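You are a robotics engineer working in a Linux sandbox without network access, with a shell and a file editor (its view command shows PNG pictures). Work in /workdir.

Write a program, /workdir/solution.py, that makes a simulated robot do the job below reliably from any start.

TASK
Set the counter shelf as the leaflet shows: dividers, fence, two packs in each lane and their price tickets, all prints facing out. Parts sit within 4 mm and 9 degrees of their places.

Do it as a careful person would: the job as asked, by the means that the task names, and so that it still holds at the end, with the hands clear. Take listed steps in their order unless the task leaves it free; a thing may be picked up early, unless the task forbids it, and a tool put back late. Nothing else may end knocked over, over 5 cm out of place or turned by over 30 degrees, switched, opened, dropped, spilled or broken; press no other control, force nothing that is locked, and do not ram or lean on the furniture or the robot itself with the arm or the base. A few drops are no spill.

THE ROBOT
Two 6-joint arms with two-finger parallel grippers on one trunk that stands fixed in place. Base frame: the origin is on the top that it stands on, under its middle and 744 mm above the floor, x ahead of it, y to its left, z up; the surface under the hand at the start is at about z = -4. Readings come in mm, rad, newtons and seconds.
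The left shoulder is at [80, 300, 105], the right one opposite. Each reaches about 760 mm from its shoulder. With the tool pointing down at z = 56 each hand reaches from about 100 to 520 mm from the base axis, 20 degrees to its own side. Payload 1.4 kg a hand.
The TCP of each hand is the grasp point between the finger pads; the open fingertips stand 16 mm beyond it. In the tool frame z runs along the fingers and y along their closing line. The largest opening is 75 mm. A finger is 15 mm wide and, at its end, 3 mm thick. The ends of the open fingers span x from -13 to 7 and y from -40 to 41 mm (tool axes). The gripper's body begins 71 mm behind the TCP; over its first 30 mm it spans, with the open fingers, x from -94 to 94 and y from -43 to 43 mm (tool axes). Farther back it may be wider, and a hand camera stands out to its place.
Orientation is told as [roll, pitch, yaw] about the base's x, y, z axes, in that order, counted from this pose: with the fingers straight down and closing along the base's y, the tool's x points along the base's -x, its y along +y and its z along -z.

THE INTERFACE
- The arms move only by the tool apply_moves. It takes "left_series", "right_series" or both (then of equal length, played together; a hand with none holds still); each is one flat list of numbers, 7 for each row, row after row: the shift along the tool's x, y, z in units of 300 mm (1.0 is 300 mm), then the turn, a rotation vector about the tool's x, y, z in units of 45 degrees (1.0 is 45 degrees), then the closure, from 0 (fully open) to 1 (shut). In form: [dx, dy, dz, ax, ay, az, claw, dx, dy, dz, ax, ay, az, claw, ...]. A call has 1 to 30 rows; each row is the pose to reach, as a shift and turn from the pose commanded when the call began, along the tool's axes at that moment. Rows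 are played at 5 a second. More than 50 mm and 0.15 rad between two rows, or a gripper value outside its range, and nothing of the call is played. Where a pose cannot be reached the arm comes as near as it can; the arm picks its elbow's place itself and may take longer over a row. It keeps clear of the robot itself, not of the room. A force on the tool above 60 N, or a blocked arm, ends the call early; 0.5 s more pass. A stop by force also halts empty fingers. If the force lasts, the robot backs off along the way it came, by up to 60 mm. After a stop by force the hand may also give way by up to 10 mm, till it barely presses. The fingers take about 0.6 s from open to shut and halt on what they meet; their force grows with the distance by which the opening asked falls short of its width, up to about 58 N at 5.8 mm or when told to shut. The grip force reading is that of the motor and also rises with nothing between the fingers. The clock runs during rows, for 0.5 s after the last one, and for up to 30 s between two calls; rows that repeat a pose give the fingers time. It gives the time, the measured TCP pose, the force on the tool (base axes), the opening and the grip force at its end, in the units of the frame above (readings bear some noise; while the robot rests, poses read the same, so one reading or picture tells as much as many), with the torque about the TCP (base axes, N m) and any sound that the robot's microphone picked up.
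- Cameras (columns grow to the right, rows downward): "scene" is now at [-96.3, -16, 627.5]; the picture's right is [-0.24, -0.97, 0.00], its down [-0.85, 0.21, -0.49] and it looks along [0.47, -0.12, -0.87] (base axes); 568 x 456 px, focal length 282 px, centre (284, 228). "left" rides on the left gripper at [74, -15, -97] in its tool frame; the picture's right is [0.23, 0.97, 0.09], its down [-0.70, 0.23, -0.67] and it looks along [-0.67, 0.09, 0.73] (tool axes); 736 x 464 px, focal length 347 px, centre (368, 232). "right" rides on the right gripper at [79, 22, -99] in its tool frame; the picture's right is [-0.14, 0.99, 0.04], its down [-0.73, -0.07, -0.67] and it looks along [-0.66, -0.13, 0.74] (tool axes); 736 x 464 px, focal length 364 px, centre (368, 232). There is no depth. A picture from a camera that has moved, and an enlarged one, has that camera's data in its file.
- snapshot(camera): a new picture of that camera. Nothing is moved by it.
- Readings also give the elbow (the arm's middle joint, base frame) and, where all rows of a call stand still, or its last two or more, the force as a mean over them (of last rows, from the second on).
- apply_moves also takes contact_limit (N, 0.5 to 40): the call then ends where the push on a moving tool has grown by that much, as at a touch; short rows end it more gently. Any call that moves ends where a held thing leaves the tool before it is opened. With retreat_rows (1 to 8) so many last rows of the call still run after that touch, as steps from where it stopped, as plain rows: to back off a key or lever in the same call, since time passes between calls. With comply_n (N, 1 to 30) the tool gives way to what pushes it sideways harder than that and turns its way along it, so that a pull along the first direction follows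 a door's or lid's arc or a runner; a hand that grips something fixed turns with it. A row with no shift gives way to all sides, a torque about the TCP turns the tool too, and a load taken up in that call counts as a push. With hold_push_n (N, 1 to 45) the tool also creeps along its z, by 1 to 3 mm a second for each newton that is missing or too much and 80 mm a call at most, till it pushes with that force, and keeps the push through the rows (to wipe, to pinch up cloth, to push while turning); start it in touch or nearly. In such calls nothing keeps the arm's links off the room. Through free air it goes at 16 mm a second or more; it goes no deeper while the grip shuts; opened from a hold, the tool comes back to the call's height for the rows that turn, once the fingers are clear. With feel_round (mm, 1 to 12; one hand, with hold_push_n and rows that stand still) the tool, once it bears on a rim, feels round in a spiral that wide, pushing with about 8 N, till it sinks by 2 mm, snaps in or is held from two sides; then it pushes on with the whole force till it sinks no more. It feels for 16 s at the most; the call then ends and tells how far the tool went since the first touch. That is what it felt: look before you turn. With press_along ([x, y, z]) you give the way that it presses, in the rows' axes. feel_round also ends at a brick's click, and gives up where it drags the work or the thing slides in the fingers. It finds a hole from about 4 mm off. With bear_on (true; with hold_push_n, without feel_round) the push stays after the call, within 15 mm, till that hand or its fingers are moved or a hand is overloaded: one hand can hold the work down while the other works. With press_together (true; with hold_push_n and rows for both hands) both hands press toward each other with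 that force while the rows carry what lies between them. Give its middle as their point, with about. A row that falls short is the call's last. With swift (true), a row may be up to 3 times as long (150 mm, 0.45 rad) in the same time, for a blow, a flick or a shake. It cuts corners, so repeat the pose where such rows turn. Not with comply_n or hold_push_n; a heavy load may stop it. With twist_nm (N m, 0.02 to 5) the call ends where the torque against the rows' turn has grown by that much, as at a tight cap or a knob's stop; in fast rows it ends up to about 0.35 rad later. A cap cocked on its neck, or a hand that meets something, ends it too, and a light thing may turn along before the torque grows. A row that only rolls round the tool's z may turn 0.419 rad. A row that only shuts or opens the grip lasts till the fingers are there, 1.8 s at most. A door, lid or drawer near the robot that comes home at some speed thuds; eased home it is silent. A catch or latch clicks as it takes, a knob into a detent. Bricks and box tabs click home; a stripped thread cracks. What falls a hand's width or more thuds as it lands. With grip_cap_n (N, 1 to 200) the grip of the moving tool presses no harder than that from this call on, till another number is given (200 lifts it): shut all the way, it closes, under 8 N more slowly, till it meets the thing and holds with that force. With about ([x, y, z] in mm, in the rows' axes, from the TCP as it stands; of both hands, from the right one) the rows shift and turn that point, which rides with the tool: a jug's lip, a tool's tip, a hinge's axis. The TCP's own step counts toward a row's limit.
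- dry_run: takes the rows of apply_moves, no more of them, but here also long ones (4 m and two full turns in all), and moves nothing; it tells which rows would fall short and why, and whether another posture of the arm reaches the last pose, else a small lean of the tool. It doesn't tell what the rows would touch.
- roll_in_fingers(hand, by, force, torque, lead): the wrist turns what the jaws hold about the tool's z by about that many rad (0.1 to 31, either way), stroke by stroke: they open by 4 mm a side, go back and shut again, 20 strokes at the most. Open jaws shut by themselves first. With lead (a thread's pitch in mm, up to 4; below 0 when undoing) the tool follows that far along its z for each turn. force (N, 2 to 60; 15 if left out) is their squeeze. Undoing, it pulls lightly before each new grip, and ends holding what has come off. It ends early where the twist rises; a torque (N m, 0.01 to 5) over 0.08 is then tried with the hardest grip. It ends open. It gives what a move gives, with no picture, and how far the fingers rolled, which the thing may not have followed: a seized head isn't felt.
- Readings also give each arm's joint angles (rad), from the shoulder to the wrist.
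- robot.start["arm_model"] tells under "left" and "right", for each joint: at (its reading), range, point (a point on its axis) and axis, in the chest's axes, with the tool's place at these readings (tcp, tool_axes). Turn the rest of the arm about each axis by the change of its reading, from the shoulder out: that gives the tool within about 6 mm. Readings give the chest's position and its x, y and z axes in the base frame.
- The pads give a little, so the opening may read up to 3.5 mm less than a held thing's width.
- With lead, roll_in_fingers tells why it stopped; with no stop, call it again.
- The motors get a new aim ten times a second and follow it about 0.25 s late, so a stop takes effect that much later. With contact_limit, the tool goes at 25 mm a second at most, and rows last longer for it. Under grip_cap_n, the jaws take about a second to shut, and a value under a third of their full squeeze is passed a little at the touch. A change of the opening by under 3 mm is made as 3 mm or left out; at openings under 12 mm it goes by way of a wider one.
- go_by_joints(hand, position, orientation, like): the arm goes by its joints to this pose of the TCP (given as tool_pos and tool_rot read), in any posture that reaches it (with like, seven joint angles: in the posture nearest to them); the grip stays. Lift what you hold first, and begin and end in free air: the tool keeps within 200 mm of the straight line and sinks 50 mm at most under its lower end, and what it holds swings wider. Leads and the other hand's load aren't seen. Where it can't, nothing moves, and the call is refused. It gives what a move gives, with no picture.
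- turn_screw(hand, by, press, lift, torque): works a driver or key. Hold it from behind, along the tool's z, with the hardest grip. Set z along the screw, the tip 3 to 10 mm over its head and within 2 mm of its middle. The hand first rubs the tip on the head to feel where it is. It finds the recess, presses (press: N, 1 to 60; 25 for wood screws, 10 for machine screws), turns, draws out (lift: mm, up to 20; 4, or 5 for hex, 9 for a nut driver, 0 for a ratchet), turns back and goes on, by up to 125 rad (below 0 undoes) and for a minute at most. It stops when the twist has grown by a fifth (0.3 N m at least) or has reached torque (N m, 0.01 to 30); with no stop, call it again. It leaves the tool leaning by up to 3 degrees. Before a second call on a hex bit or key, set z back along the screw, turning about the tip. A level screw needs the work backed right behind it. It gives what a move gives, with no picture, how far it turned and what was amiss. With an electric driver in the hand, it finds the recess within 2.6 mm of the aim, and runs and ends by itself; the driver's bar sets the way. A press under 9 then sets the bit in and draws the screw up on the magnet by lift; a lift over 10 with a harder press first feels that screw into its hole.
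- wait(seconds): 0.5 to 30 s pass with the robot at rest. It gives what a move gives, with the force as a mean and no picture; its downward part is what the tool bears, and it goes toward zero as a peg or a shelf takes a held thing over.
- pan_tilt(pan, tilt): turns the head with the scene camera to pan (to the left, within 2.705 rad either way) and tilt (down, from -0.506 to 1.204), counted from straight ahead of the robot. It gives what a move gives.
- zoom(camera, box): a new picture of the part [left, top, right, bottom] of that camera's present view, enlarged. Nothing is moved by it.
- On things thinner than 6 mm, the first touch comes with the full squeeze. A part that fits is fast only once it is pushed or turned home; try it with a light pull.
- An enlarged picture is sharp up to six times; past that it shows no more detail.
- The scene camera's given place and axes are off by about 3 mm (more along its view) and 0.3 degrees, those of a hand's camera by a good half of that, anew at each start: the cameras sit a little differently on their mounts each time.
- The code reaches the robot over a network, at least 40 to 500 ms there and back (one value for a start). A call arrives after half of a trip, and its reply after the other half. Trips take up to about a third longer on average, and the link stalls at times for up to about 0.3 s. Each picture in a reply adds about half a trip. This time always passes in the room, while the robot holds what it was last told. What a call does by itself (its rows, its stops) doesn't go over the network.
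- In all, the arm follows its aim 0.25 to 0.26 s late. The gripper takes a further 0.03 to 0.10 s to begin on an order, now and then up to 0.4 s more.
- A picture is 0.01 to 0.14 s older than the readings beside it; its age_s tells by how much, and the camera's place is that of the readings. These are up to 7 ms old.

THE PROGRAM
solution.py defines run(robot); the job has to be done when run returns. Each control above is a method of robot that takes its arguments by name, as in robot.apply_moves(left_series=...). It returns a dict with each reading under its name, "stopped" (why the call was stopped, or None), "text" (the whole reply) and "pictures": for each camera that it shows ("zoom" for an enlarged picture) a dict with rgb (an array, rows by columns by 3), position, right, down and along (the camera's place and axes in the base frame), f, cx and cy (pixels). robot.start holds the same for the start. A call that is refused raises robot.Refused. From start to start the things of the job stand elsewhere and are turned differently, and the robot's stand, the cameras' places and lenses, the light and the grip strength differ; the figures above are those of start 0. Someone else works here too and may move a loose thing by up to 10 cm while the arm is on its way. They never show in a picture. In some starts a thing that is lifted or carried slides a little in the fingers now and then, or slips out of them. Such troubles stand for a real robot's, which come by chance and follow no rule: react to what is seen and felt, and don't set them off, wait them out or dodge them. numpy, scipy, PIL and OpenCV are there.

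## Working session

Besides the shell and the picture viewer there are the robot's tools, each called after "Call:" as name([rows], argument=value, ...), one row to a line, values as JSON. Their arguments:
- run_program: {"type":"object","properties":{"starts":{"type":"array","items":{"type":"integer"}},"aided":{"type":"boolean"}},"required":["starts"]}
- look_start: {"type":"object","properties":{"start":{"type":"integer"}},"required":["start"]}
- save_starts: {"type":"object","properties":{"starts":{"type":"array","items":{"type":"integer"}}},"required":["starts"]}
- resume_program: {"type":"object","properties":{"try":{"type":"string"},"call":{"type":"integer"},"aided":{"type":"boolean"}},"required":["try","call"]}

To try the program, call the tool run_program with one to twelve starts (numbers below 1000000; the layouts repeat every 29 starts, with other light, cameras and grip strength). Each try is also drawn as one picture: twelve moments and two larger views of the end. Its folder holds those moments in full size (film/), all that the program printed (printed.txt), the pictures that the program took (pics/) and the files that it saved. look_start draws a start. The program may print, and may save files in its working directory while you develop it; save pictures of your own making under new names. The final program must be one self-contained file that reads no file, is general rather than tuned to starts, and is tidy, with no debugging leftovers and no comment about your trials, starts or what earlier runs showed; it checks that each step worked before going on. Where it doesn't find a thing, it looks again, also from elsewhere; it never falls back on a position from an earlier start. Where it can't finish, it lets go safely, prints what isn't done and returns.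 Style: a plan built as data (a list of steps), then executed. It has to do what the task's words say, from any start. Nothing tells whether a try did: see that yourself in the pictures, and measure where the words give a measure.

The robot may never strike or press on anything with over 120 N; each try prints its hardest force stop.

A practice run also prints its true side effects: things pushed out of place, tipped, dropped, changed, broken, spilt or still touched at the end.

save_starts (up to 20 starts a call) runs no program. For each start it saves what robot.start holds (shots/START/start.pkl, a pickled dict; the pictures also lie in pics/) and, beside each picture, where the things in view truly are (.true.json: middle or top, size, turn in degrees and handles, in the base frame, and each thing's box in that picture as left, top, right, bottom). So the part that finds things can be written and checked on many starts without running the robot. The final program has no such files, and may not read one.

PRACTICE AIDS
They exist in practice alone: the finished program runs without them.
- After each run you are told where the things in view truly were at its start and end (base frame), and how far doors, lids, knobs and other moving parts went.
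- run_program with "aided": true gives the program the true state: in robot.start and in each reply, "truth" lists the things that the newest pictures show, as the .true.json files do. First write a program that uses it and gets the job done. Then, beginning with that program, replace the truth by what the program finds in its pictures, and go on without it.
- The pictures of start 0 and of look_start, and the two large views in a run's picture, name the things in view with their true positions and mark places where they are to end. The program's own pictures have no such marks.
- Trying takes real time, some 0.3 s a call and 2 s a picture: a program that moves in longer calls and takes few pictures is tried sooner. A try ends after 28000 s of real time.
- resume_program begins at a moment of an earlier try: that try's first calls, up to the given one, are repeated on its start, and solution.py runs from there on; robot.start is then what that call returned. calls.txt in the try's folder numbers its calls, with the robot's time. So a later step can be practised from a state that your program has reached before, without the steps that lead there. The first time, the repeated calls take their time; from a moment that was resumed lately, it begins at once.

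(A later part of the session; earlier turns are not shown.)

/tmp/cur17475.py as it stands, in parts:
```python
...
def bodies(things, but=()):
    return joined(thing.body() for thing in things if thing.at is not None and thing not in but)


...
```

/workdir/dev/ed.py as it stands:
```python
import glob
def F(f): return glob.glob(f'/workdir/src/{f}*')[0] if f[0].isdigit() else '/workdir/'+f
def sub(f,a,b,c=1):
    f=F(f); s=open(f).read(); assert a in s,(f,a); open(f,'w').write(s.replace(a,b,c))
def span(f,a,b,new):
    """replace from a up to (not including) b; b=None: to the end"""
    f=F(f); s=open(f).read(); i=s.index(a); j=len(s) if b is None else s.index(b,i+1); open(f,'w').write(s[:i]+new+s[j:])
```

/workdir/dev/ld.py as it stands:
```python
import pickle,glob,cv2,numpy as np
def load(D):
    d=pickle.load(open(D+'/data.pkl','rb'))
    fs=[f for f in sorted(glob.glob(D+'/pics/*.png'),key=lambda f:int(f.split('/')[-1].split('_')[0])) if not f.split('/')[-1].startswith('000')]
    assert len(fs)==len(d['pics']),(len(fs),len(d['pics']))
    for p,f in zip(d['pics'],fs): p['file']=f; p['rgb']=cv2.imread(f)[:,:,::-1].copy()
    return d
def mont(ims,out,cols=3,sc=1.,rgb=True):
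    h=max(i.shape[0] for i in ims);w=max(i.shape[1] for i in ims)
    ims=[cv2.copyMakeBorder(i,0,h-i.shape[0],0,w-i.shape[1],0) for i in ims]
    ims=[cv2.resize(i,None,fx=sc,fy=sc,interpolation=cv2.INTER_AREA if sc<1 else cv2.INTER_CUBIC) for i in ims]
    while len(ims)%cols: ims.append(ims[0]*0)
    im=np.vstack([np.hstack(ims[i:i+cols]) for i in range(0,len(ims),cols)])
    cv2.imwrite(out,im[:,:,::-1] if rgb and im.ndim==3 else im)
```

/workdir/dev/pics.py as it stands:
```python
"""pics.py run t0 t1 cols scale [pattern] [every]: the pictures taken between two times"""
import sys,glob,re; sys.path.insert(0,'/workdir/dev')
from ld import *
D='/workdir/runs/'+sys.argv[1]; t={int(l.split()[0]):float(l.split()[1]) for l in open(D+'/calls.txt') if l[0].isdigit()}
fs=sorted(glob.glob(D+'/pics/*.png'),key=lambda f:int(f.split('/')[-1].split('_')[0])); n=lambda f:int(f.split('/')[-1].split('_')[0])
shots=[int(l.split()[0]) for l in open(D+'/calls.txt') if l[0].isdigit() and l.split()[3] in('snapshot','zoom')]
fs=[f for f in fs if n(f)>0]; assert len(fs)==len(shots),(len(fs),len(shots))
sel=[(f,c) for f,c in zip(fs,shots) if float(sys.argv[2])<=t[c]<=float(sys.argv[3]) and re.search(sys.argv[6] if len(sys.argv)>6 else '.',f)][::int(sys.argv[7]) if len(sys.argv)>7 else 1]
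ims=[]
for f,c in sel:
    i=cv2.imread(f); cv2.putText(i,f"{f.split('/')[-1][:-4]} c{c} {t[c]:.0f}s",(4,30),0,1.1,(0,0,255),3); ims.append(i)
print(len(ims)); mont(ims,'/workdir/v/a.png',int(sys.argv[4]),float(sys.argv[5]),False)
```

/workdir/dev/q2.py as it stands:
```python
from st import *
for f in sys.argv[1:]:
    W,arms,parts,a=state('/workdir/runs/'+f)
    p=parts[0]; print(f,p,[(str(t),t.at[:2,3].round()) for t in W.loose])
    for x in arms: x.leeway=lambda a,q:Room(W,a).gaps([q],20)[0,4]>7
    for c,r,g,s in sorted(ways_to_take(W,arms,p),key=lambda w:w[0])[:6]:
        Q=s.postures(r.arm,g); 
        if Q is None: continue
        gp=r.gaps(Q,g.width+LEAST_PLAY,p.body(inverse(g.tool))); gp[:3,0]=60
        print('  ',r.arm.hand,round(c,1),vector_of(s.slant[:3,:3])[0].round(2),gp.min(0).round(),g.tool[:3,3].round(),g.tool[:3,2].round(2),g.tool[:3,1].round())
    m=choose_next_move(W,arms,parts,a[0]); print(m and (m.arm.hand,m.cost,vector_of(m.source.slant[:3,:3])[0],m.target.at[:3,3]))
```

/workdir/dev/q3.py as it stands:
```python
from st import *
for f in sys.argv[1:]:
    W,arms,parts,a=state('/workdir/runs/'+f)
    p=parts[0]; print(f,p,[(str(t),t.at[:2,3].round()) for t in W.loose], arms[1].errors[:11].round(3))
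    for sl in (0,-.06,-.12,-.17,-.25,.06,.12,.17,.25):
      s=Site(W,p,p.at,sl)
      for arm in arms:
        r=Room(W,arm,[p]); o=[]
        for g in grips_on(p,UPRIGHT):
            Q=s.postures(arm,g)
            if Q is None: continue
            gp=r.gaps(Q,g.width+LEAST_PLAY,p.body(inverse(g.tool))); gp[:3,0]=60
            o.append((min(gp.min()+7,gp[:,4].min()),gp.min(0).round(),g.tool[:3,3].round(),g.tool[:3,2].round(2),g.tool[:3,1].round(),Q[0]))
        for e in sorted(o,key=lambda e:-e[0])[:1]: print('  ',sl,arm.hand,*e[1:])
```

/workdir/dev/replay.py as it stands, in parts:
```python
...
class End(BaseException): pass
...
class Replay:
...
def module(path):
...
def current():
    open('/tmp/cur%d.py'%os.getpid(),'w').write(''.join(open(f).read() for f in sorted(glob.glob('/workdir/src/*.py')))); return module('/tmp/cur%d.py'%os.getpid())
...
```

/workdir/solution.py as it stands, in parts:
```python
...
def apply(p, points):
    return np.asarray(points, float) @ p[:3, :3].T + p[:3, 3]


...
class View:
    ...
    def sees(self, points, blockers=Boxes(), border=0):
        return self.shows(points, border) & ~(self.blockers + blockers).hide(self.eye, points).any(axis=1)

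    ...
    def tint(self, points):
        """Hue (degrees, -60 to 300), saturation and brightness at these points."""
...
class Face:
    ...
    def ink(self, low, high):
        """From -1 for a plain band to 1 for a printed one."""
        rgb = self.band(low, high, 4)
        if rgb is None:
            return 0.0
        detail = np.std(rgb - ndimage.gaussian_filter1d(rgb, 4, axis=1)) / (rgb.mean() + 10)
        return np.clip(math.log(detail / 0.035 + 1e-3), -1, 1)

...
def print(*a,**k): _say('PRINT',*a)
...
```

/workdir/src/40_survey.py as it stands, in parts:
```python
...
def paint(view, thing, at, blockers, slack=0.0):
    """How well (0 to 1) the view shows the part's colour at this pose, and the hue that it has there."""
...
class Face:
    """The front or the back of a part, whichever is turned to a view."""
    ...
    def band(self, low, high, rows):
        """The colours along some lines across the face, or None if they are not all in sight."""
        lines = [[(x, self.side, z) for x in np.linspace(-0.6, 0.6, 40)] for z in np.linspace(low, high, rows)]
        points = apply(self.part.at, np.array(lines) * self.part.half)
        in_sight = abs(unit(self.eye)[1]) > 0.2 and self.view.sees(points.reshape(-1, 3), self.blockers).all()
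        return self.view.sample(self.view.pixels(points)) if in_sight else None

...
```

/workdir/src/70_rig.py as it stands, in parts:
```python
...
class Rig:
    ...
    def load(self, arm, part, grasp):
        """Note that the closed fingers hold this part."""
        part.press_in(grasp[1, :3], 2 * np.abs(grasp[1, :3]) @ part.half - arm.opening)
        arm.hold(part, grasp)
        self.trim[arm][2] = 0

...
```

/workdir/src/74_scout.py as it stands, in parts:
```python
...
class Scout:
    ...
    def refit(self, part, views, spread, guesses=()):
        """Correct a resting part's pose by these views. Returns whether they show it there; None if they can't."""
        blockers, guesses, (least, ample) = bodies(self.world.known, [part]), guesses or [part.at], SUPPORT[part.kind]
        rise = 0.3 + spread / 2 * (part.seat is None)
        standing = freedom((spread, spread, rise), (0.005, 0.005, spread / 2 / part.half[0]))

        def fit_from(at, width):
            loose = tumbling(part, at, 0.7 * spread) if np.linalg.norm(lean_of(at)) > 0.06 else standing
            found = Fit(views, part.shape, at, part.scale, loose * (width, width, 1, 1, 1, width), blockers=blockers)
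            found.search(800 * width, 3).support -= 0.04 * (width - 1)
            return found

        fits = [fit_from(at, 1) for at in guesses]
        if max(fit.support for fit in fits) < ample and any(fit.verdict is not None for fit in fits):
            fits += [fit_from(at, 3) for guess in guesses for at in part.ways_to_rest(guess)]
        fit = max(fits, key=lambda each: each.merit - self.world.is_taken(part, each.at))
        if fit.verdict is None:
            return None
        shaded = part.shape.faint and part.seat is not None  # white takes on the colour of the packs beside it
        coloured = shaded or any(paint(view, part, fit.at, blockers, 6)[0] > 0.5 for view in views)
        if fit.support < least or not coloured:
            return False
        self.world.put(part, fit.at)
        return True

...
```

```bash
cd /workdir && awk '{c=substr($2,2)+0; if (c>=225 && c<=490) print}' runs/072_start116/log.txt | cut -c1-200; grep "yellow ticket" runs/072_start116/log.txt | grep refit | cut -c1-200; python3 dev/pics.py 072_start116 277 312 2 0.9
```

```text
   262 c225   glide 4 off [0.4 0.2 0.4] trim [0.1 0.1 0.1]
   262 c227   locate r True s0.84/271 [-0.8  0.7 -0.4 -0.1  0.   0.1]
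   262 c227   shelf r True #27 s0.84/271 [-0.6  0.5 -0.3 -0.1  0.   0. ]
   262 c227   part [True, None] [-0.   0.  -0.1  0.   0.3 -0. ]
   262 c227   hold ticket [-0.5  0.  -1.3  0.   0.3 -0. ] foot [-0.9  0.4 -0.1  0.   0.1 -0.1] ERR [-0.6 -0.6 -0.4] t0 F [-0.2, 0.4, 0.5]
   265 c228   open 11.9 12.2 0.1
   270 c229   glide 12 off [-0.6 -0.4 -1.3] trim [0.1 0.1 0. ]
   270 c231   locate r True s0.82/385 [-0.1 -0.   0.3  0.1 -0.   0.1]
   270 c231   shelf r True #28 s0.82/385 [-0.1 -0.   0.2  0.1 -0.   0.1]
   270 c231   refit red ticket True #29 s0.88/57 [-0.2  0.  -0.  -0.  -0.  -0.1] front 1.1 [-97.  -55.6  31.    0.    0.   -0.1] ERR [-0.4 -0.6 -0.4] t0
   270 c231 STEP ticket red True
   277 c235   locate r True s0.78/682 [-0.1 -0.6  1.  -0.3 -0.1 -0.1]
   277 c235   refit red pack None #30 s0.00/0.0 [0. 0. 0. 0. 0. 0.] front 0.0 False ERR [-1.7 -1.9 -0.7] t0
   277 c235   refit orange ticket True #31 s0.77/99 [-0.  -0.3 -0.2 -0.   0.   0. ] front 0.4 False 
   277 c235   refit yellow ticket True #32 s0.92/99 [ 0.2 -0.4 -0.3  0.   0.   0.3] front 0.5 False ERR [ 0.9 -0.5 -0.2] t0
   277 c332 MOVE yellow ticket ('right', 'shelf', 3.4, [147.0, -312.0], [334.0, -102.0], 'z', [-0.17, 0.0, -0.98], 'y', [0.0, -1.0, 0.0])
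   305 c335   locate r True s0.83/527 [-1.2  0.6  0.7  0.1  0.6 -0.1]
   307 c336   open 18.4 18.2 0.1
   307 c337   locate r True s0.86/465 [-0.4  0.6  0.5 -0.   0.4  0.1]
   307 c337   refit yellow ticket True #34 s0.91/99 [-0.4  1.  -0.  -0.  -0.  -0.1] front 1.3 False ERR [ 1.6 -1.5 -0.2] t0
   311 c338   glide 4 off [0.3 0.4 0.7] trim [0.1 0.1 0. ]
   311 c339   locate r True s0.81/444 [-0.2  0.6 -0.4  0.   0.1  0.1]
   311 c339   refit yellow ticket False #35 s0.84/99 [-0.1 -0.1  0.   0.  -0.  -0. ] front 1.3 False ERR [ 1.6 -1.5 -0.2] t0
   311 c340   refit yellow ticket False #36 s0.84/99 [-0.1 -0.1  0.   0.  -0.  -0. ] front 1.3 False ERR [ 1.6 -1.5 -0.2] t0
   311 c340 PRINT Setback: the yellow ticket is not where it was.
   317 c341   glide 12 off [ 1.5 -0.4  1. ] trim [-0.   0.  -0.3]
   331 c348   locate r True s0.84/350 [ 0.4 -0.1  0.7 -0.3 -0.1  0. ]
   331 c348   anyhow yellow ticket 2 0.54 [ 147. -312.   17.] ERR [ 1.1 -0.6 -0.5] t0
   346 c351   locate l True s0.76/1218 [-1.6  0.5  0.6 -0.3  0.2  0. ]
   346 c351   anyhow yellow ticket 3 0.87 [ 147. -312.   16.] ERR [ 1.5 -0.3 -0.9] t0
   346 c351   refit fence True #37 s0.84/250 [-0.5  0.4  0.3 -0.  -0.  -0.1] front 0.0 False ERR [-0.4 -1.5  0. ] t0
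   346 c351   refit red pack True #38 s0.89/214 [-0.  -0.3 -0.5 -0.   0.  -0.3] front 0.8 False ERR [ 0.4 -0.5 -1.3] t0
   346 c351   refit yellow pack True #39 s0.88/219 [-0.1  0.1 -0.1 -0.  -0.  -0.3] front 1.2 False ERR [ 0.  -2.1 -0.4] t0
   346 c351   refit blue pack True #40 s0.90/210 [-0.1  0.1 -0.   0.   0.   0.2] front 1.2 False ERR [-0.1 -1.8  0. ] t0
   346 c351   refit orange pack True #41 s0.73/553 [ 0.1 -0.3  0.3 -0.1 -0.  -0.2] front 1.2 False ERR [ 2.3 -1.1 -0. ] t0
   346 c351   refit orange ticket True #42 s0.77/264 [ 0.   0.1 -0.1  0.  -0.   0.2] front 1.4 False 
   346 c351   refit yellow ticket True #43 s0.86/166 [ 0.   0.2 -0.   0.   0.   0.1] front 0.0 top 0.0 False ERR [ 1.4 -0.5 -0.9] t0
   346 c351   refit blue ticket True #44 s0.83/198 [-0.5 -0.5 -0.7 -0.  -0.   0.6] front 1.3 False ERR [ 1.9 -0.9  0. ] t0
   346 c351 HUNT yellow ticket (array([ 147., -312.,   16.]), [0.0, 0.0, 1.0]) top 0.0 front 0.0 ERR [ 1.4 -0.5 -0.9] t0
   363 c354   locate r True s0.83/1090 [-0.   0.1 -0.5  0.2  0.1 -0.1]
   363 c354   refit red pack None #45 s0.00/0.0 [0. 0. 0. 0. 0. 0.] front 0.0 False ERR [-1.8 -2.  -0.7] t0
   363 c354   refit yellow ticket True #46 s0.89/99 [-0.2  0.3  0.  -0.   0.  -0.3] front 0.0 top 0.0 False ERR [ 1.6 -0.8 -0.9] t0
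   365 c356   locate r True s0.83/685 [-0.5 -0.1 -0.4  0.1  0.   0.2]
   365 c356   refit red pack None #47 s0.00/0.0 [0. 0. 0. 0. 0. 0.] front 0.0 False ERR [-1.8 -2.  -0.7] t0
   365 c356   refit yellow ticket True #48 s0.91/99 [-0.1 -0.4  0.1 -0.   0.   0. ] front 0.4 top 0.1 False ERR [ 1.7 -0.4 -0.8] t0
   368 c358   locate r True s0.80/908 [ 0.4  0.7 -0.9  0.   0.3 -0. ]
   368 c358   refit red pack None #49 s0.00/0.0 [0. 0. 0. 0. 0. 0.] front 0.0 False ERR [-1.8 -2.  -0.7] t0
   368 c358   refit yellow ticket True #50 s0.89/86 [ 0.   0.7  0.  -0.   0.  -0. ] front 0.9 top 0.2 False ERR [ 1.7 -1.1 -0.7] t0
   382 c361   locate l True s0.78/920 [-1.3 -0.6 -1.5 -0.1  0.5 -0.2]
   382 c361   refit red pack None #51 s0.00/0.0 [0. 0. 0. 0. 0. 0.] front 0.0 False ERR [-1.8 -2.  -0.7] t0
   382 c361   refit yellow ticket True #52 s0.81/99 [-0.4 -0.3  0.3  0.  -0.  -0.4] front 1.5 top 0.4 False ERR [ 2.1 -0.7 -0.4] t0
   382 c485 MOVE yellow ticket ('right', 'relay', 2.6, [252.0, -271.0], [256.0, 0.0], 'z', [0.17, 0.0, -0.98], 'y', [0.0, -1.0, 0.0])
   429 c489   locate r True s0.83/580 [-0.8  0.3 -0.5 -0.1  0.5 -0.1]
   432 c490   open 53.6 53.1 0.1
   135 c85   refit yellow ticket True #14 s0.89/25 [ 0.5  0.6 -0.2 -0.   0.   0.2] front 0.5 False ERR [ 1.3 -0.9  0.1] t0
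   277 c235   refit yellow ticket True #32 s0.92/99 [ 0.2 -0.4 -0.3  0.   0.   0.3] front 0.5 False ERR [ 0.9 -0.5 -0.2] t0
   307 c337   refit yellow ticket True #34 s0.91/99 [-0.4  1.  -0.  -0.  -0.  -0.1] front 1.3 False ERR [ 1.6 -1.5 -0.2] t0
   311 c339   refit yellow ticket False #35 s0.84/99 [-0.1 -0.1  0.   0.  -0.  -0. ] front 1.3 False ERR [ 1.6 -1.5 -0.2] t0
   311 c340   refit yellow ticket False #36 s0.84/99 [-0.1 -0.1  0.   0.  -0.  -0. ] front 1.3 False ERR [ 1.6 -1.5 -0.2] t0
   346 c351   refit yellow ticket True #43 s0.86/166 [ 0.   0.2 -0.   0.   0.   0.1] front 0.0 top 0.0 False ERR [ 1.4 -0.5 -0.9] t0
   363 c354   refit yellow ticket True #46 s0.89/99 [-0.2  0.3  0.  -0.   0.  -0.3] front 0.0 top 0.0 False ERR [ 1.6 -0.8 -0.9] t0
   365 c356   refit yellow ticket True #48 s0.91/99 [-0.1 -0.4  0.1 -0.   0.   0. ] front 0.4 top 0.1 False ERR [ 1.7 -0.4 -0.8] t0
   368 c358   refit yellow ticket True #50 s0.89/86 [ 0.   0.7  0.  -0.   0.  -0. ] front 0.9 top 0.2 False ERR [ 1.7 -1.1 -0.7] t0
   382 c361   refit yellow ticket True #52 s0.81/99 [-0.4 -0.3  0.3  0.  -0.  -0.4] front 1.5 top 0.4 False ERR [ 2.1 -0.7 -0.4] t0
   502 c530   refit yellow ticket True #59 s0.87/99 [ 1.1 -0.3 -0.5  0.   0.   0.1] front 1.9 top 0.6 False ERR [ 1.1 -0.6 -1. ] t0
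6
```

View /workdir/v/a.png

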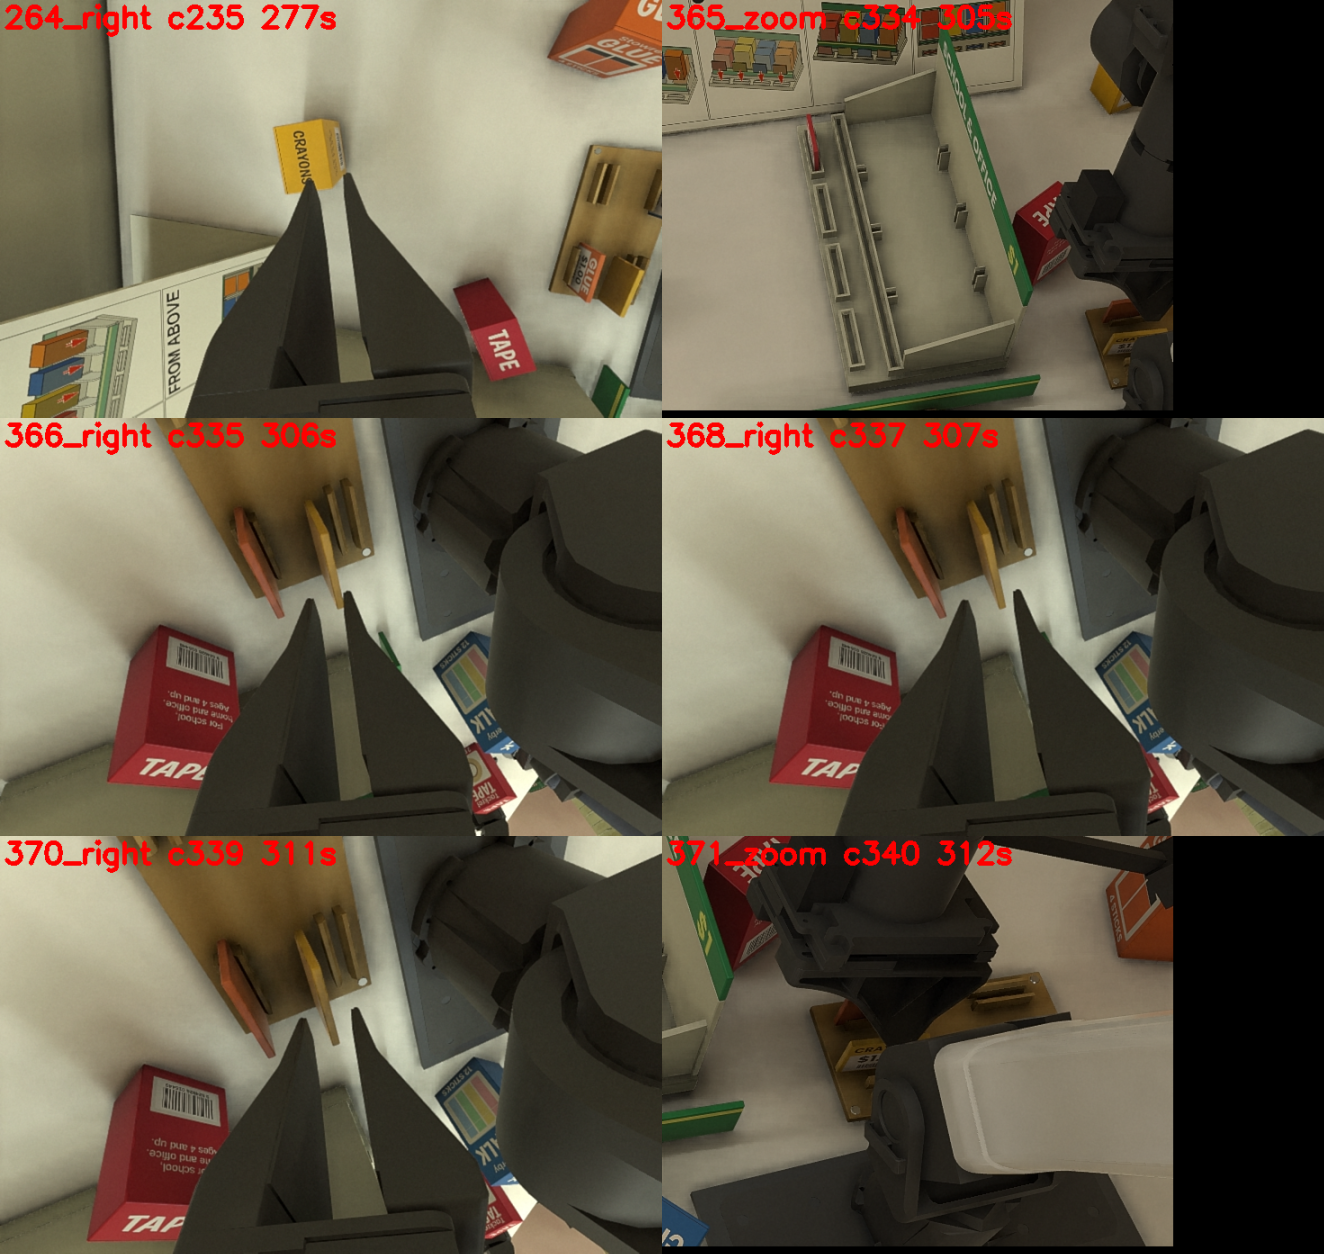

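```bash
cd /workdir && grep -n "HUES" src/*.py | head; sed -n '/^def paint/,/^def [a-z_]*(/p' src/*.py; sed -n '/^class View/,/^class Fit/p' src/30_vision.py; cd dev; ls ../runs/072_start116/state*; python3 q2.py 072_start116/$(ls ../runs/072_start116 | grep state | head -1);  python3 q3.py 072_start116/$(ls ../runs/072_start116 | grep state | head -1) | grep -v left | cut -c1-200
```

```text
src/40_survey.py:13:HUES = {"red": (-22, 19, 0.45), "orange": (10, 35.5, 0.5), "yellow": (35.5, 62, 0.5),
src/40_survey.py:27:    low, high, saturation = HUES[colour]
src/42_fallen.py:30:            colour *= np.clip(0.45 + 3 * (saturation - HUES[part.colour][2]), 0, 1)
src/45_world.py:172:            return (HUES[colour][0] < hue < HUES[colour][1]
def paint(view, thing, at, blockers, slack=0.0):
    """How well (0 to 1) the view shows the part's colour at this pose, and the hue that it has there."""
    low = {"pack": -0.85, "fence": -0.2}.get(thing.kind, 0.7)
    lattice = itertools.product(np.linspace(-0.88, 0.88, 12), (-0.8, 0, 0.8) if thing.kind == "pack" else (0,),
                                np.linspace(low, 0.95, 5))
    points = apply(at, np.array(list(lattice)) * thing.half)
    tint = view.tint(points[view.sees(points, blockers)])
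    if thing.kind == "divider":
        return np.sum(has_colour(tint, thing.paint, slack)) / max(tint.shape[1], 12), 0.0
    hues = tint[0, has_colour(tint, thing.paint, slack + 4 * (thing.kind == "pack"))]
    return min(1.0, 2 * len(hues) / max(tint.shape[1], 12)), float(np.median(hues)) if len(hues) else 0.0


class Face:
    """The front or the back of a part, whichever is turned to a view."""

    def __init__(self, view, part, blockers):
        self.view, self.part, self.blockers = view, part, blockers.grown(1.0)
        self.eye = apply(inverse(part.at), view.eye)
        self.side = np.sign(self.eye[1])

    def band(self, low, high, rows):
        """The colours along some lines across the face, or None if they are not all in sight."""
        lines = [[(x, self.side, z) for x in np.linspace(-0.6, 0.6, 40)] for z in np.linspace(low, high, rows)]
        points = apply(self.part.at, np.array(lines) * self.part.half)
        in_sight = abs(unit(self.eye)[1]) > 0.2 and self.view.sees(points.reshape(-1, 3), self.blockers).all()
        return self.view.sample(self.view.pixels(points)) if in_sight else None

    def ink(self, low, high):
        """From -1 for a plain band to 1 for a printed one."""
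        rgb = self.band(low, high, 4)
        if rgb is None:
            return 0.0
        detail = np.std(rgb - ndimage.gaussian_filter1d(rgb, 4, axis=1)) / (rgb.mean() + 10)
        return np.clip(math.log(detail / 0.035 + 1e-3), -1, 1)

    def front_evidence(self):
        """Above 0 if the part's front is where its pose has it, below 0 if its back is there."""
        pixels_per_mm = self.view.f * abs(self.eye[1]) / (self.eye @ self.eye)
        return -self.side * min(pixels_per_mm, 2.0) * sum(self.ink(*band) for band in PRINTED_BANDS[self.part.kind])

    def top_evidence(self):
        """Above 0 if the part's top is where its pose has it.

        A pack's front has its lines of print above the middle, and its back has a label below it, as a ticket has.
        """
        halves = self.band(0.1, 0.62, 22), self.band(-0.62, -0.1, 22)
        if any(half is None for half in halves):
            return 0.0
        if self.part.kind == "ticket":
            upper, lower = (half.min(axis=2).mean() + 10 for half in halves)
            return np.clip(2 * math.log(lower / upper), -1, 1)
        upper, lower = (half.mean(axis=1).std(axis=0).mean() + 1 for half in halves)
        return 1.5 * self.ink(-0.07, 0.07) * np.clip(math.log(upper / lower), -1, 1)


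def shadow(body, z, eye=UP * 1e6):
class View:
    """A picture with its camera, and the parts of the robot that stand in its way."""

    def __init__(self, picture, at=None, blockers=Boxes()):
        self.at = camera_pose(picture) if at is None else at
        self.rgb = np.ascontiguousarray(picture["rgb"], dtype=np.uint8)
        self.f = float(picture["f"])
        self.centre = np.array([picture["cx"], picture["cy"]]) - 0.5
        self.size = np.array(self.rgb.shape[1::-1])
        self.blockers = blockers
        self.white = np.full(3, 150.0)

    @property
    def eye(self):
        return self.at[:3, 3]

    def move_to(self, at):
        self.at, self.blockers = at, self.blockers.placed(at @ inverse(self.at))

    def local(self, points):
        return (points - self.eye) @ self.at[:3, :3]

    def pixels(self, points):
        local = self.local(np.asarray(points, float))
        return self.centre + self.f * local[..., :2] / np.maximum(local[..., 2:], 1.0)

    def shows(self, points, border=0):
        pixels = self.pixels(points)
        inside = np.all((pixels >= border) & (pixels <= self.size - 1 - border), axis=-1)
        return inside & (self.local(points)[..., 2] > 20)

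    def sees(self, points, blockers=Boxes(), border=0):
        return self.shows(points, border) & ~(self.blockers + blockers).hide(self.eye, points).any(axis=1)

    def flow(self, points):
        """How each point's pixel changes as the point moves: N x 2 x 3."""
        local = self.local(points)
        axes = self.at[:3, :3].T
        slope = (local[:, :2] / local[:, 2:])[:, :, None]
        return (axes[None, :2] - slope * axes[2]) * (self.f / local[:, 2])[:, None, None]

    def rays(self, pixels):
        flat = (np.asarray(pixels, float) - self.centre) / self.f
        return np.concatenate([flat, np.ones_like(flat[..., :1])], axis=-1) @ self.at[:3, :3].T

    def at_height(self, pixels, z):
        rays = self.rays(pixels)
        return self.eye + rays * (z - self.eye[2]) / rays[..., 2:]

    def sample(self, pixels):
        """The picture's colours at a 2-d array of pixel places."""
        return cv2.remap(self.rgb, pixels.astype(np.float32), None, cv2.INTER_LINEAR,
                         borderMode=cv2.BORDER_REPLICATE).astype(np.float32)

    def balance(self, points):
        """Take the colour seen at most of these points as white."""
        if len(points) > 20:
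            self.white = np.median(self.sample(self.pixels(points)[None])[0], axis=0) + 1

    def tint(self, points):
        """Hue (degrees, -60 to 300), saturation and brightness at these points."""
        if not len(points):
            return np.zeros((3, 0))
        pixels = self.pixels(points).reshape(len(points), -1, 2)
        rgb = sum(self.sample(pixels + 0.5 * corner[1:]) for corner in SIGNS[:4]) / (4 * self.white)
        hue, saturation, brightness = cv2.split(cv2.cvtColor(rgb.astype(np.float32), cv2.COLOR_RGB2HSV))
        return np.reshape([(hue + 60) % 360 - 60, saturation, brightness], (3, *points.shape[:-1]))

    @cached_property
    def edge_maps(self):
        """For each edge direction, each pixel's distance (quarter pixels) from an edge that runs so."""
        xx = yy = xy = 0
        for channel in cv2.split(self.rgb):
            smooth = np.log(cv2.GaussianBlur(channel.astype(np.float32), (0, 0), 1.0) + 25)
            dx, dy = cv2.Sobel(smooth, cv2.CV_32F, 1, 0), cv2.Sobel(smooth, cv2.CV_32F, 0, 1)
            xx, yy, xy = xx + dx * dx, yy + dy * dy, xy + dx * dy
        angle, strength = 0.5 * np.arctan2(2 * xy, xx - yy), np.sqrt((xx + yy) / 3) * 1000
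        floor = max(60.0, 2.2 * float(np.median(strength[::3, ::3])))
        rows, columns = np.nonzero(cv2.Canny((strength * np.cos(angle)).astype(np.int16),
                                             (strength * np.sin(angle)).astype(np.int16),
                                             floor, 1.5 * floor, L2gradient=True))
        maps = np.ones((DIRECTIONS, *angle.shape), np.uint8)
        for k, layer in enumerate(maps):
            layer[rows, columns] = np.cos(2 * (angle[rows, columns] - k * math.pi / DIRECTIONS)) < 0.8
            layer[:] = np.minimum(4 * cv2.distanceTransform(layer, cv2.DIST_L2, 3).clip(0, 64) + 0.5, 255)
        return maps

    def nearness(self, pixels, tangents, reach):
        """How near (0 to 1) each pixel is to an edge along its tangent; 0 outside the picture."""
        kind = np.rint(np.arctan2(tangents[..., 0], -tangents[..., 1]) * DIRECTIONS / math.pi).astype(int)
        index = np.rint(pixels).astype(int)
        column, row = np.clip(index[..., 0], 0, self.size[0] - 1), np.clip(index[..., 1], 0, self.size[1] - 1)
        near = np.maximum(0.0, 1 - (self.edge_maps[kind % DIRECTIONS, row, column] / (4.0 * reach)) ** 2)
        return near * (column == index[..., 0]) * (row == index[..., 1])

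    def edge_offsets(self, points, directions, bright, reach):
        """Across each edge point: the normal, and the offset and clarity of the nearest clear edge."""
        flow = self.flow(points)
        tangents = unit(np.einsum("nij,nj->ni", flow, directions))
        normals = tangents[:, ::-1] * [1, -1]
        across = np.einsum("ni,nij->nj", normals, flow)
        coarse = (np.linalg.norm(across, axis=1, keepdims=True) / FINEST).clip(1, 3)
        side = np.sign(np.sum(across * bright, axis=1))
        steps = np.arange(-2 * math.ceil(reach) - 4, 2 * math.ceil(reach) + 5) / 2
        line = self.pixels(points)[:, None] + (coarse * normals)[:, None] * steps[:, None]
        profile = sum(self.sample(line + tangents[:, None] * along) for along in (-2, -1, 0, 1, 2)) / 5
        slope = ndimage.gaussian_filter1d(profile, 1.4, axis=1, order=1, mode="nearest") * 2
        slope /= profile.mean(axis=(1, 2), keepdims=True) + 25
        strength = np.where(side[:, None] == 0, np.sqrt((slope ** 2).mean(axis=2)),
                            slope.mean(axis=2) * side[:, None])
        middle, before, after = strength[:, 3:-3], strength[:, 2:-4], strength[:, 4:-2]
        peak = (middle > before) & (middle >= after) & (middle > 0.008)
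        merit = peak * middle / (np.abs(middle) + 0.03) * np.exp(-(steps[3:-3] / reach) ** 2)
        rows, best = np.arange(len(points)), merit.argmax(axis=1)
        a, b, c = before[rows, best], middle[rows, best], after[rows, best]
        offsets = steps[3:-3][best] + 0.25 * (a - c) / np.minimum(a - 2 * b + c, -1e-9)
        found = merit[rows, best] > 0
        clarity = found * b * b / (b * b + 0.018 ** 2)
        return across / coarse, offsets * found, clarity


def freedom(shift=(0, 0, 0), turn=(0, 0, 0), size=0.0, axes=np.eye(3)):
    """The expected errors of a pose, as columns of (shift, turn, growth)."""
    columns = np.zeros((7, 7))
    columns[:3, :3], columns[3:6, 3:6], columns[6, 6] = axes * shift, axes * turn, size
    return columns[:, columns.any(axis=0)]


def point_motion(points, pivot):
    """How points move with a shift, a turn and a growth about the pivot: N x 3 x 7."""
    arm = points - pivot
    out = np.zeros((len(points), 3, 7))
    out[:, :, :3] = np.eye(3)
    out[:, :, 3:6] = np.cross(np.eye(3), arm[:, None]).transpose(0, 2, 1)
    out[:, :, 6] = arm
    return out


class Fit:
../runs/072_start116/state060.pkl
../runs/072_start116/state061.pkl
../runs/072_start116/state062.pkl
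../runs/072_start116/state063.pkl
../runs/072_start116/state086.pkl
../runs/072_start116/state087.pkl
../runs/072_start116/state088.pkl
../runs/072_start116/state089.pkl
../runs/072_start116/state090.pkl
../runs/072_start116/state095.pkl
../runs/072_start116/state096.pkl
../runs/072_start116/state097.pkl
../runs/072_start116/state098.pkl
../runs/072_start116/state099.pkl
072_start116/state060.pkl yellow ticket [('divider', array([198., 133.])), ('divider', array([193., 203.])), ('divider', array([204., 167.])), ('fence', array([141., -96.])), ('red pack', array([255.,   0.])), ('orange pack', array([295., 123.])), ('yellow pack', array([ -24., -228.])), ('blue pack', array([  67., -142.])), ('red pack', array([ 68., 112.])), ('orange pack', array([ 198., -507.])), ('yellow pack', array([ 411., -416.])), ('blue pack', array([233., 270.])), ('orange ticket', array([ 176., -322.])), ('yellow ticket', array([ 148., -312.])), ('blue ticket', array([ 125., -394.]))]
   right 3.0 -0.28 [25.  6. 12. 38. 18.] [ -1.   0. -19.] [0.17 0.   0.98] [ 0. -1.  0.]
   right 3.1 -0.28 [25.  6. 12. 48. 17.] [-11.   0. -19.] [0.17 0.   0.98] [ 0. -1.  0.]
   right 3.4 0.28 [19.  7. 11. 43. 13.] [-10.   0. -19.] [0. 0. 1.] [0. 1. 0.]
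   right 3.4 -0.28 [25.  3. 12. 38. 18.] [ -1.   0. -16.] [0.17 0.   0.98] [ 0. -1.  0.]
   right 3.4 -0.28 [25.  3. 12. 49. 19.] [-11.   0. -16.] [0.17 0.   0.98] [ 0. -1.  0.]
   right 3.5 0.28 [20.  4. 11. 43. 13.] [-10.   0. -16.] [0. 0. 1.] [0. 1. 0.]
None
072_start116/state060.pkl yellow ticket [('divider', array([198., 133.])), ('divider', array([193., 203.])), ('divider', array([204., 167.])), ('fence', array([141., -96.])), ('red pack', array([255.,
```

```bash
cd /workdir && sed -n 1,36p src/40_survey.py; cat > dev/q5.py <<'E'
import sys; sys.path.insert(0,'/workdir/dev')
from replay import *
run=sys.argv[1]; R=Replay(run); m=module(R.dir+'/solution.py')
bp=m.build_plan; m.build_plan=lambda l:[s for s in bp(l) if s.kind=='ticket']
hc=m.has_colour; pa=m.paint
def p2(view,thing,at,blockers,slack=0.):
    r=pa(view,thing,at,blockers,slack)
    if thing.kind=='ticket' and slack==6:
        pts=m.apply(at,np.array(list(m.itertools.product(np.linspace(-.88,.88,12),(0,),np.linspace(.7,.95,5))))*thing.half); t=view.tint(pts[view.sees(pts,blockers)])
        print(R.n,thing,np.round(r,2),t.shape[1],t.shape[1] and np.percentile(t,[25,50,75],axis=1).T.round(2).tolist(),view.white)
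    if R.n>362: raise End()
    return r
m.paint=p2
try: m.run(R)
except End as e: print(e)
E
python3 dev/q5.py 072_start116
```

```text
# ---------------------------------------------------------------------------
# Telling things in a picture
# ---------------------------------------------------------------------------
# The world's frame is the scene camera's, scaled so that the table lies at TABLE.
# Each arm finds out through its own camera how that frame lies to its joints.

TABLE = -4.0
CELL = 2.0
GRID = np.stack(np.meshgrid(np.arange(-160, 800, CELL), np.arange(-1040, 840, CELL), indexing="ij"), axis=-1)
# Lowest hue, highest hue and least saturation. Red and orange overlap; there only a comparison tells them apart.
HUES = {"red": (-22, 19, 0.45), "orange": (10, 35.5, 0.5), "yellow": (35.5, 62, 0.5),
        "blue": (198, 236, 0.38), "green": (95, 175, 0.33)}
# Bands of a face (from and to, in half heights) that are printed on the front and plain on the back.
PRINTED_BANDS = {"pack": ((0.72, 0.86), (-0.07, 0.07)), "ticket": ((0.65, 0.8), (0.5, 0.65))}


def level(z, every=1):
    """The grid's points at this height."""
    return np.insert(GRID[::every, ::every], 2, z, axis=-1)


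def has_colour(tint, colour, slack=0.0):
    if colour == "white":
        return (tint[1] < 0.22 + 0.015 * slack) & (tint[2] > 0.3)
    low, high, saturation = HUES[colour]
    return (tint[0] > low - slack) & (tint[0] < high + slack) & (tint[1] > saturation - 0.015 * slack) & (tint[2] > 0.1)


def paint(view, thing, at, blockers, slack=0.0):
    """How well (0 to 1) the view shows the part's colour at this pose, and the hue that it has there."""
    low = {"pack": -0.85, "fence": -0.2}.get(thing.kind, 0.7)
    lattice = itertools.product(np.linspace(-0.88, 0.88, 12), (-0.8, 0, 0.8) if thing.kind == "pack" else (0,),
                                np.linspace(low, 0.95, 5))
    points = apply(at, np.array(list(lattice)) * thing.half)
85 red ticket [ 1.   -3.43] 60 [[-3.79, -3.43, -2.78], [0.63, 0.64, 0.65], [0.59, 0.66, 0.76]] [196. 193. 166.]
85 orange ticket [ 1.   19.94] 30 [[19.45, 19.68, 20.13], [0.61, 0.65, 0.67], [0.79, 0.85, 0.94]] [196. 193. 166.]
85 yellow ticket [ 1.  42.4] 10 [[40.56, 42.4, 43.64], [0.65, 0.74, 0.8], [0.55, 0.71, 0.92]] [196. 193. 166.]
85 blue ticket [  1.   214.87] 60 [[214.51, 215.3, 216.53], [0.3, 0.49, 0.52], [0.4, 0.46, 0.58]] [196. 193. 166.]
172 red ticket [ 1.   -4.12] 55 [[-4.29, -4.12, -3.65], [0.66, 0.66, 0.68], [0.73, 0.76, 0.77]] [211.5 208.5 180. ]
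174 red ticket [ 1.   -3.93] 60 [[-4.48, -3.93, -3.44], [0.67, 0.67, 0.68], [0.54, 0.59, 0.66]] [193. 191. 163.]
176 red ticket [ 1.   -3.79] 60 [[-4.2, -3.79, -3.19], [0.65, 0.69, 0.7], [0.33, 0.42, 0.56]] [204. 202. 173.]
198 red ticket [ 1.   -5.14] 60 [[-5.43, -5.14, -4.81], [0.62, 0.62, 0.63], [0.73, 0.77, 0.84]] [186. 187. 164.]
207 red ticket [ 1.   -5.72] 60 [[-6.17, -5.72, -5.42], [0.65, 0.66, 0.66], [0.87, 0.88, 0.91]] [153.5 153.5 123. ]
209 red ticket [ 1.   -5.41] 60 [[-5.95, -5.41, -4.91], [0.59, 0.62, 0.66], [0.67, 0.71, 0.8]] [153. 152. 122.]
211 red ticket [ 1.   -7.02] 60 [[-7.6, -7.02, -6.23], [0.44, 0.51, 0.61], [0.47, 0.52, 0.66]] [143.  143.5 113. ]
231 red ticket [ 1.   -7.67] 60 [[-7.96, -7.67, -7.23], [0.65, 0.66, 0.67], [1.14, 1.17, 1.23]] [110. 109.  84.]
235 orange ticket [ 1.   18.58] 60 [[18.13, 18.51, 18.79], [0.58, 0.61, 0.62], [0.79, 0.88, 0.97]] [183. 179. 153.]
235 yellow ticket [ 1.   41.71] 60 [[39.72, 41.71, 43.38], [0.62, 0.7, 0.76], [0.57, 0.72, 0.95]] [183. 179. 153.]
337 yellow ticket [ 0.67 39.59] 60 [[37.33, 38.51, 39.54], [0.36, 0.38, 0.44], [1.21, 1.28, 1.37]] [110. 103.  74.]
339 yellow ticket [ 0.4  38.85] 60 [[33.38, 35.29, 37.07], [0.24, 0.31, 0.39], [1.0, 1.04, 1.13]] [114.  106.5  76. ]
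340 yellow ticket [ 0.4  38.85] 60 [[33.38, 35.29, 37.07], [0.24, 0.31, 0.39], [1.0, 1.04, 1.13]] [114.  106.5  76. ]
340 yellow ticket [0. 0.] 0 0 [119. 104.  87.]
Setback: the yellow ticket is not where it was.
351 orange ticket [ 1.   18.58] 60 [[17.86, 18.58, 19.31], [0.61, 0.68, 0.76], [0.66, 0.79, 0.89]] [135. 126. 102.]
351 yellow ticket [0. 0.] 0 0 [135. 126. 102.]
351 yellow ticket [ 1.   42.33] 40 [[40.91, 42.33, 43.34], [0.63, 0.66, 0.75], [0.71, 0.88, 1.01]] [208. 206. 177.]
351 blue ticket [0. 0.] 0 0 [135. 126. 102.]
351 blue ticket [  1.   215.31] 60 [[214.94, 215.33, 215.66], [0.48, 0.52, 0.53], [0.55, 0.66, 0.73]] [208. 206. 177.]
354 yellow ticket [ 1.   40.85] 60 [[39.62, 40.85, 41.74], [0.65, 0.68, 0.75], [0.75, 0.92, 1.08]] [173. 175. 144.]
356 yellow ticket [ 1.   35.65] 60 [[35.28, 35.65, 36.08], [0.71, 0.72, 0.73], [0.4, 0.41, 0.42]] [161.  161.  134.5]
358 yellow ticket [ 1.   35.32] 60 [[33.22, 35.23, 36.15], [0.71, 0.73, 0.76], [0.41, 0.42, 0.43]] [182. 180. 154.]
361 yellow ticket [ 1.   35.63] 60 [[35.28, 35.63, 36.1], [0.74, 0.74, 0.75], [0.31, 0.32, 0.33]] [185. 173. 151.]
```

```bash
cd /workdir && python3 - <<'E'
import sys; sys.path.insert(0,'dev')
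from ed import *
sub('74','''        coloured = shaded or any(paint(view, part, fit.at, blockers, 6)[0] > 0.5 for view in views)
        if fit.support < least or not coloured:
''','''        colour = shaded or max(paint(view, part, fit.at, blockers, 6)[0] for view in views)
        if fit.support < least or colour <= min(0.5, 1.1 - fit.support):  # clear edges make up for a pale colour
''')
sub('40','''            return np.clip(2 * math.log(lower / upper), -1, 1)
''','''            contrast = math.log(lower / upper)
            return np.clip(3 * (contrast - np.clip(contrast, -SHADING, SHADING / 2)), -1, 1)
''')
sub('40','''

def level(z''','''# How much darker (as a logarithm) the foot of a plain face may look than its top.
SHADING = 0.5


def level(z''')
E
sed -n 10,22p src/40_survey.py
cat > dev/q6.py <<'E'
import sys; sys.path.insert(0,'/workdir/dev')
from replay import *
m=current(); 
import collections
O=collections.defaultdict(list)
for f in sorted(glob.glob('/workdir/dev/rec/*.pkl')):
    try: L=pickle.load(open(f,'rb'))
    except Exception as e: continue
    for kind,n,name,tr,blob in L:
        if kind.startswith('refit') and 'ticket' in name:
            try: W,part,a,k=pickle.loads(blob)
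            except Exception as e: print(f,e); break
            if part.at is None or part.front<.7: continue
            for v in a[0]:
                F=m.Face(v,part,m.bodies(W.known,[part])); h=F.band(.1,.62,22),F.band(-.62,-.1,22)
                if any(x is None for x in h): continue
                u,l=(x.min(axis=2).mean()+10 for x in h); O[name,'front' if F.side<0 else 'back',part.seat is not None].append(math.log(l/u))
for k in sorted(O): print(k,len(O[k]),np.percentile(O[k],[0,5,25,50,75,95,100]).round(2))
E
python3 dev/q6.py
```

```text
CELL = 2.0
GRID = np.stack(np.meshgrid(np.arange(-160, 800, CELL), np.arange(-1040, 840, CELL), indexing="ij"), axis=-1)
# Lowest hue, highest hue and least saturation. Red and orange overlap; there only a comparison tells them apart.
HUES = {"red": (-22, 19, 0.45), "orange": (10, 35.5, 0.5), "yellow": (35.5, 62, 0.5),
        "blue": (198, 236, 0.38), "green": (95, 175, 0.33)}
# Bands of a face (from and to, in half heights) that are printed on the front and plain on the back.
PRINTED_BANDS = {"pack": ((0.72, 0.86), (-0.07, 0.07)), "ticket": ((0.65, 0.8), (0.5, 0.65))}
# How much darker (as a logarithm) the foot of a plain face may look than its top.
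SHADING = 0.5


def level(z, every=1):
    """The grid's points at this height."""
```

```bash
cd /workdir && nproc; cat > dev/q6.py <<'E'
import sys; sys.path.insert(0,'/workdir/dev')
from replay import *
run=sys.argv[1]; R=Replay(run); m=module(R.dir+'/solution.py'); m.print=lambda *a:0
if run[:3] in('069','072'):
    bp=m.build_plan; m.build_plan=lambda l:[s for s in bp(l) if s.kind=='ticket']
te=m.Face.top_evidence
def t2(F):
    if F.part.kind=='ticket':
        h=F.band(.1,.62,22),F.band(-.62,-.1,22)
        if not any(x is None for x in h):
            u,l=(x.min(axis=2).mean()+10 for x in h); print(run,F.part.colour,int(F.part.seat is not None),round(F.part.front,2),int(F.side),round(math.log(l/u),2),round(F.ink(.65,.8)+F.ink(.5,.65),2),round(F.ink(-.65,-.8)+F.ink(-.5,-.65),2),round(F.ink(-.07,.07),2),flush=True)
    return te(F)
m.Face.top_evidence=t2
try: m.run(R)
except End as e: pass
E
ls -d runs/068_start{129,133,135,200,201,202,204,206,207} runs/072_start{58,116} runs/069_start88 | xargs -n1 basename | timeout 560 xargs -P $(nproc) -n1 python3 dev/q6.py > /tmp/top.txt; wc -l /tmp/top.txt; python3 - <<'E'
import numpy as np,collections
O=collections.defaultdict(list)
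for l in open('/tmp/top.txt'):
    r,c,seat,front,side,*v=l.split()
    if float(front)>.7: O[c,seat,side].append(list(map(float,v)))
for k in sorted(O): print(k,len(O[k]),*np.percentile(O[k],[0,50,100],axis=0).T.round(2))
E
```

```text
2
34 /tmp/top.txt
```

```bash
cat /tmp/top.txt
```

```text
068_start129 red 0 0.0 1 -0.12 -2.0 -0.7 -0.89
068_start129 orange 0 0.0 1 -0.1 2.0 1.27 1.0
068_start129 yellow 0 0.0 1 -0.14 -0.38 -1.19 -0.61
068_start129 blue 0 0.0 1 -0.19 2.0 1.67 1.0
068_start133 red 0 0.0 1 -0.1 2.0 2.0 1.0
068_start133 orange 0 0.0 1 -0.26 -2.0 2.0 -0.93
068_start133 yellow 0 0.0 1 -0.13 -2.0 -0.86 -0.88
068_start133 blue 0 0.0 1 -0.32 2.0 2.0 1.0
068_start133 orange 0 0.63 -1 -0.07 0.81 0.57 1.0
068_start129 yellow 0 0.12 1 -0.17 -1.67 -1.57 -0.58
068_start135 red 0 0.0 1 -0.06 2.0 2.0 1.0
068_start135 orange 0 0.0 1 -0.07 2.0 2.0 1.0
068_start135 yellow 0 0.0 1 0.44 2.0 1.71 1.0
068_start135 blue 0 0.0 1 -0.32 2.0 1.79 1.0
068_start200 red 0 0.0 1 -0.17 -1.83 0.97 -1.0
068_start200 orange 0 0.0 1 -0.12 2.0 2.0 1.0
068_start200 yellow 0 0.0 1 -0.09 -0.96 -0.48 -0.6
068_start200 blue 0 0.0 1 -0.21 2.0 1.26 1.0
068_start200 yellow 0 0.64 -1 0.27 2.0 -0.36 1.0
068_start201 red 0 0.0 1 -0.19 2.0 1.62 1.0
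068_start201 blue 0 0.0 1 -0.35 2.0 2.0 1.0
068_start202 red 0 0.0 1 -0.02 -0.16 -0.58 -0.55
068_start202 orange 0 0.0 1 0.01 -1.59 -0.16 -0.69
068_start202 yellow 0 0.0 1 0.37 2.0 1.14 1.0
068_start202 blue 0 0.0 1 -0.3 2.0 2.0 1.0
068_start201 orange 0 0.0 1 -0.28 2.0 2.0 1.0
068_start204 red 0 0.0 1 -0.25 -1.89 1.81 -1.0
068_start204 orange 0 0.0 1 -0.14 2.0 2.0 1.0
068_start204 yellow 0 0.0 1 0.23 2.0 2.0 1.0
068_start204 blue 0 0.0 1 -0.11 -1.66 -1.36 -0.89
068_start202 red 0 0.05 1 0.04 -1.94 -0.97 -0.97
068_start206 red 0 0.0 1 -0.15 2.0 2.0 1.0
068_start206 orange 0 0.0 1 -0.06 2.0 2.0 1.0
068_start206 blue 0 0.0 1 -0.21 2.0 2.0 1.0
```

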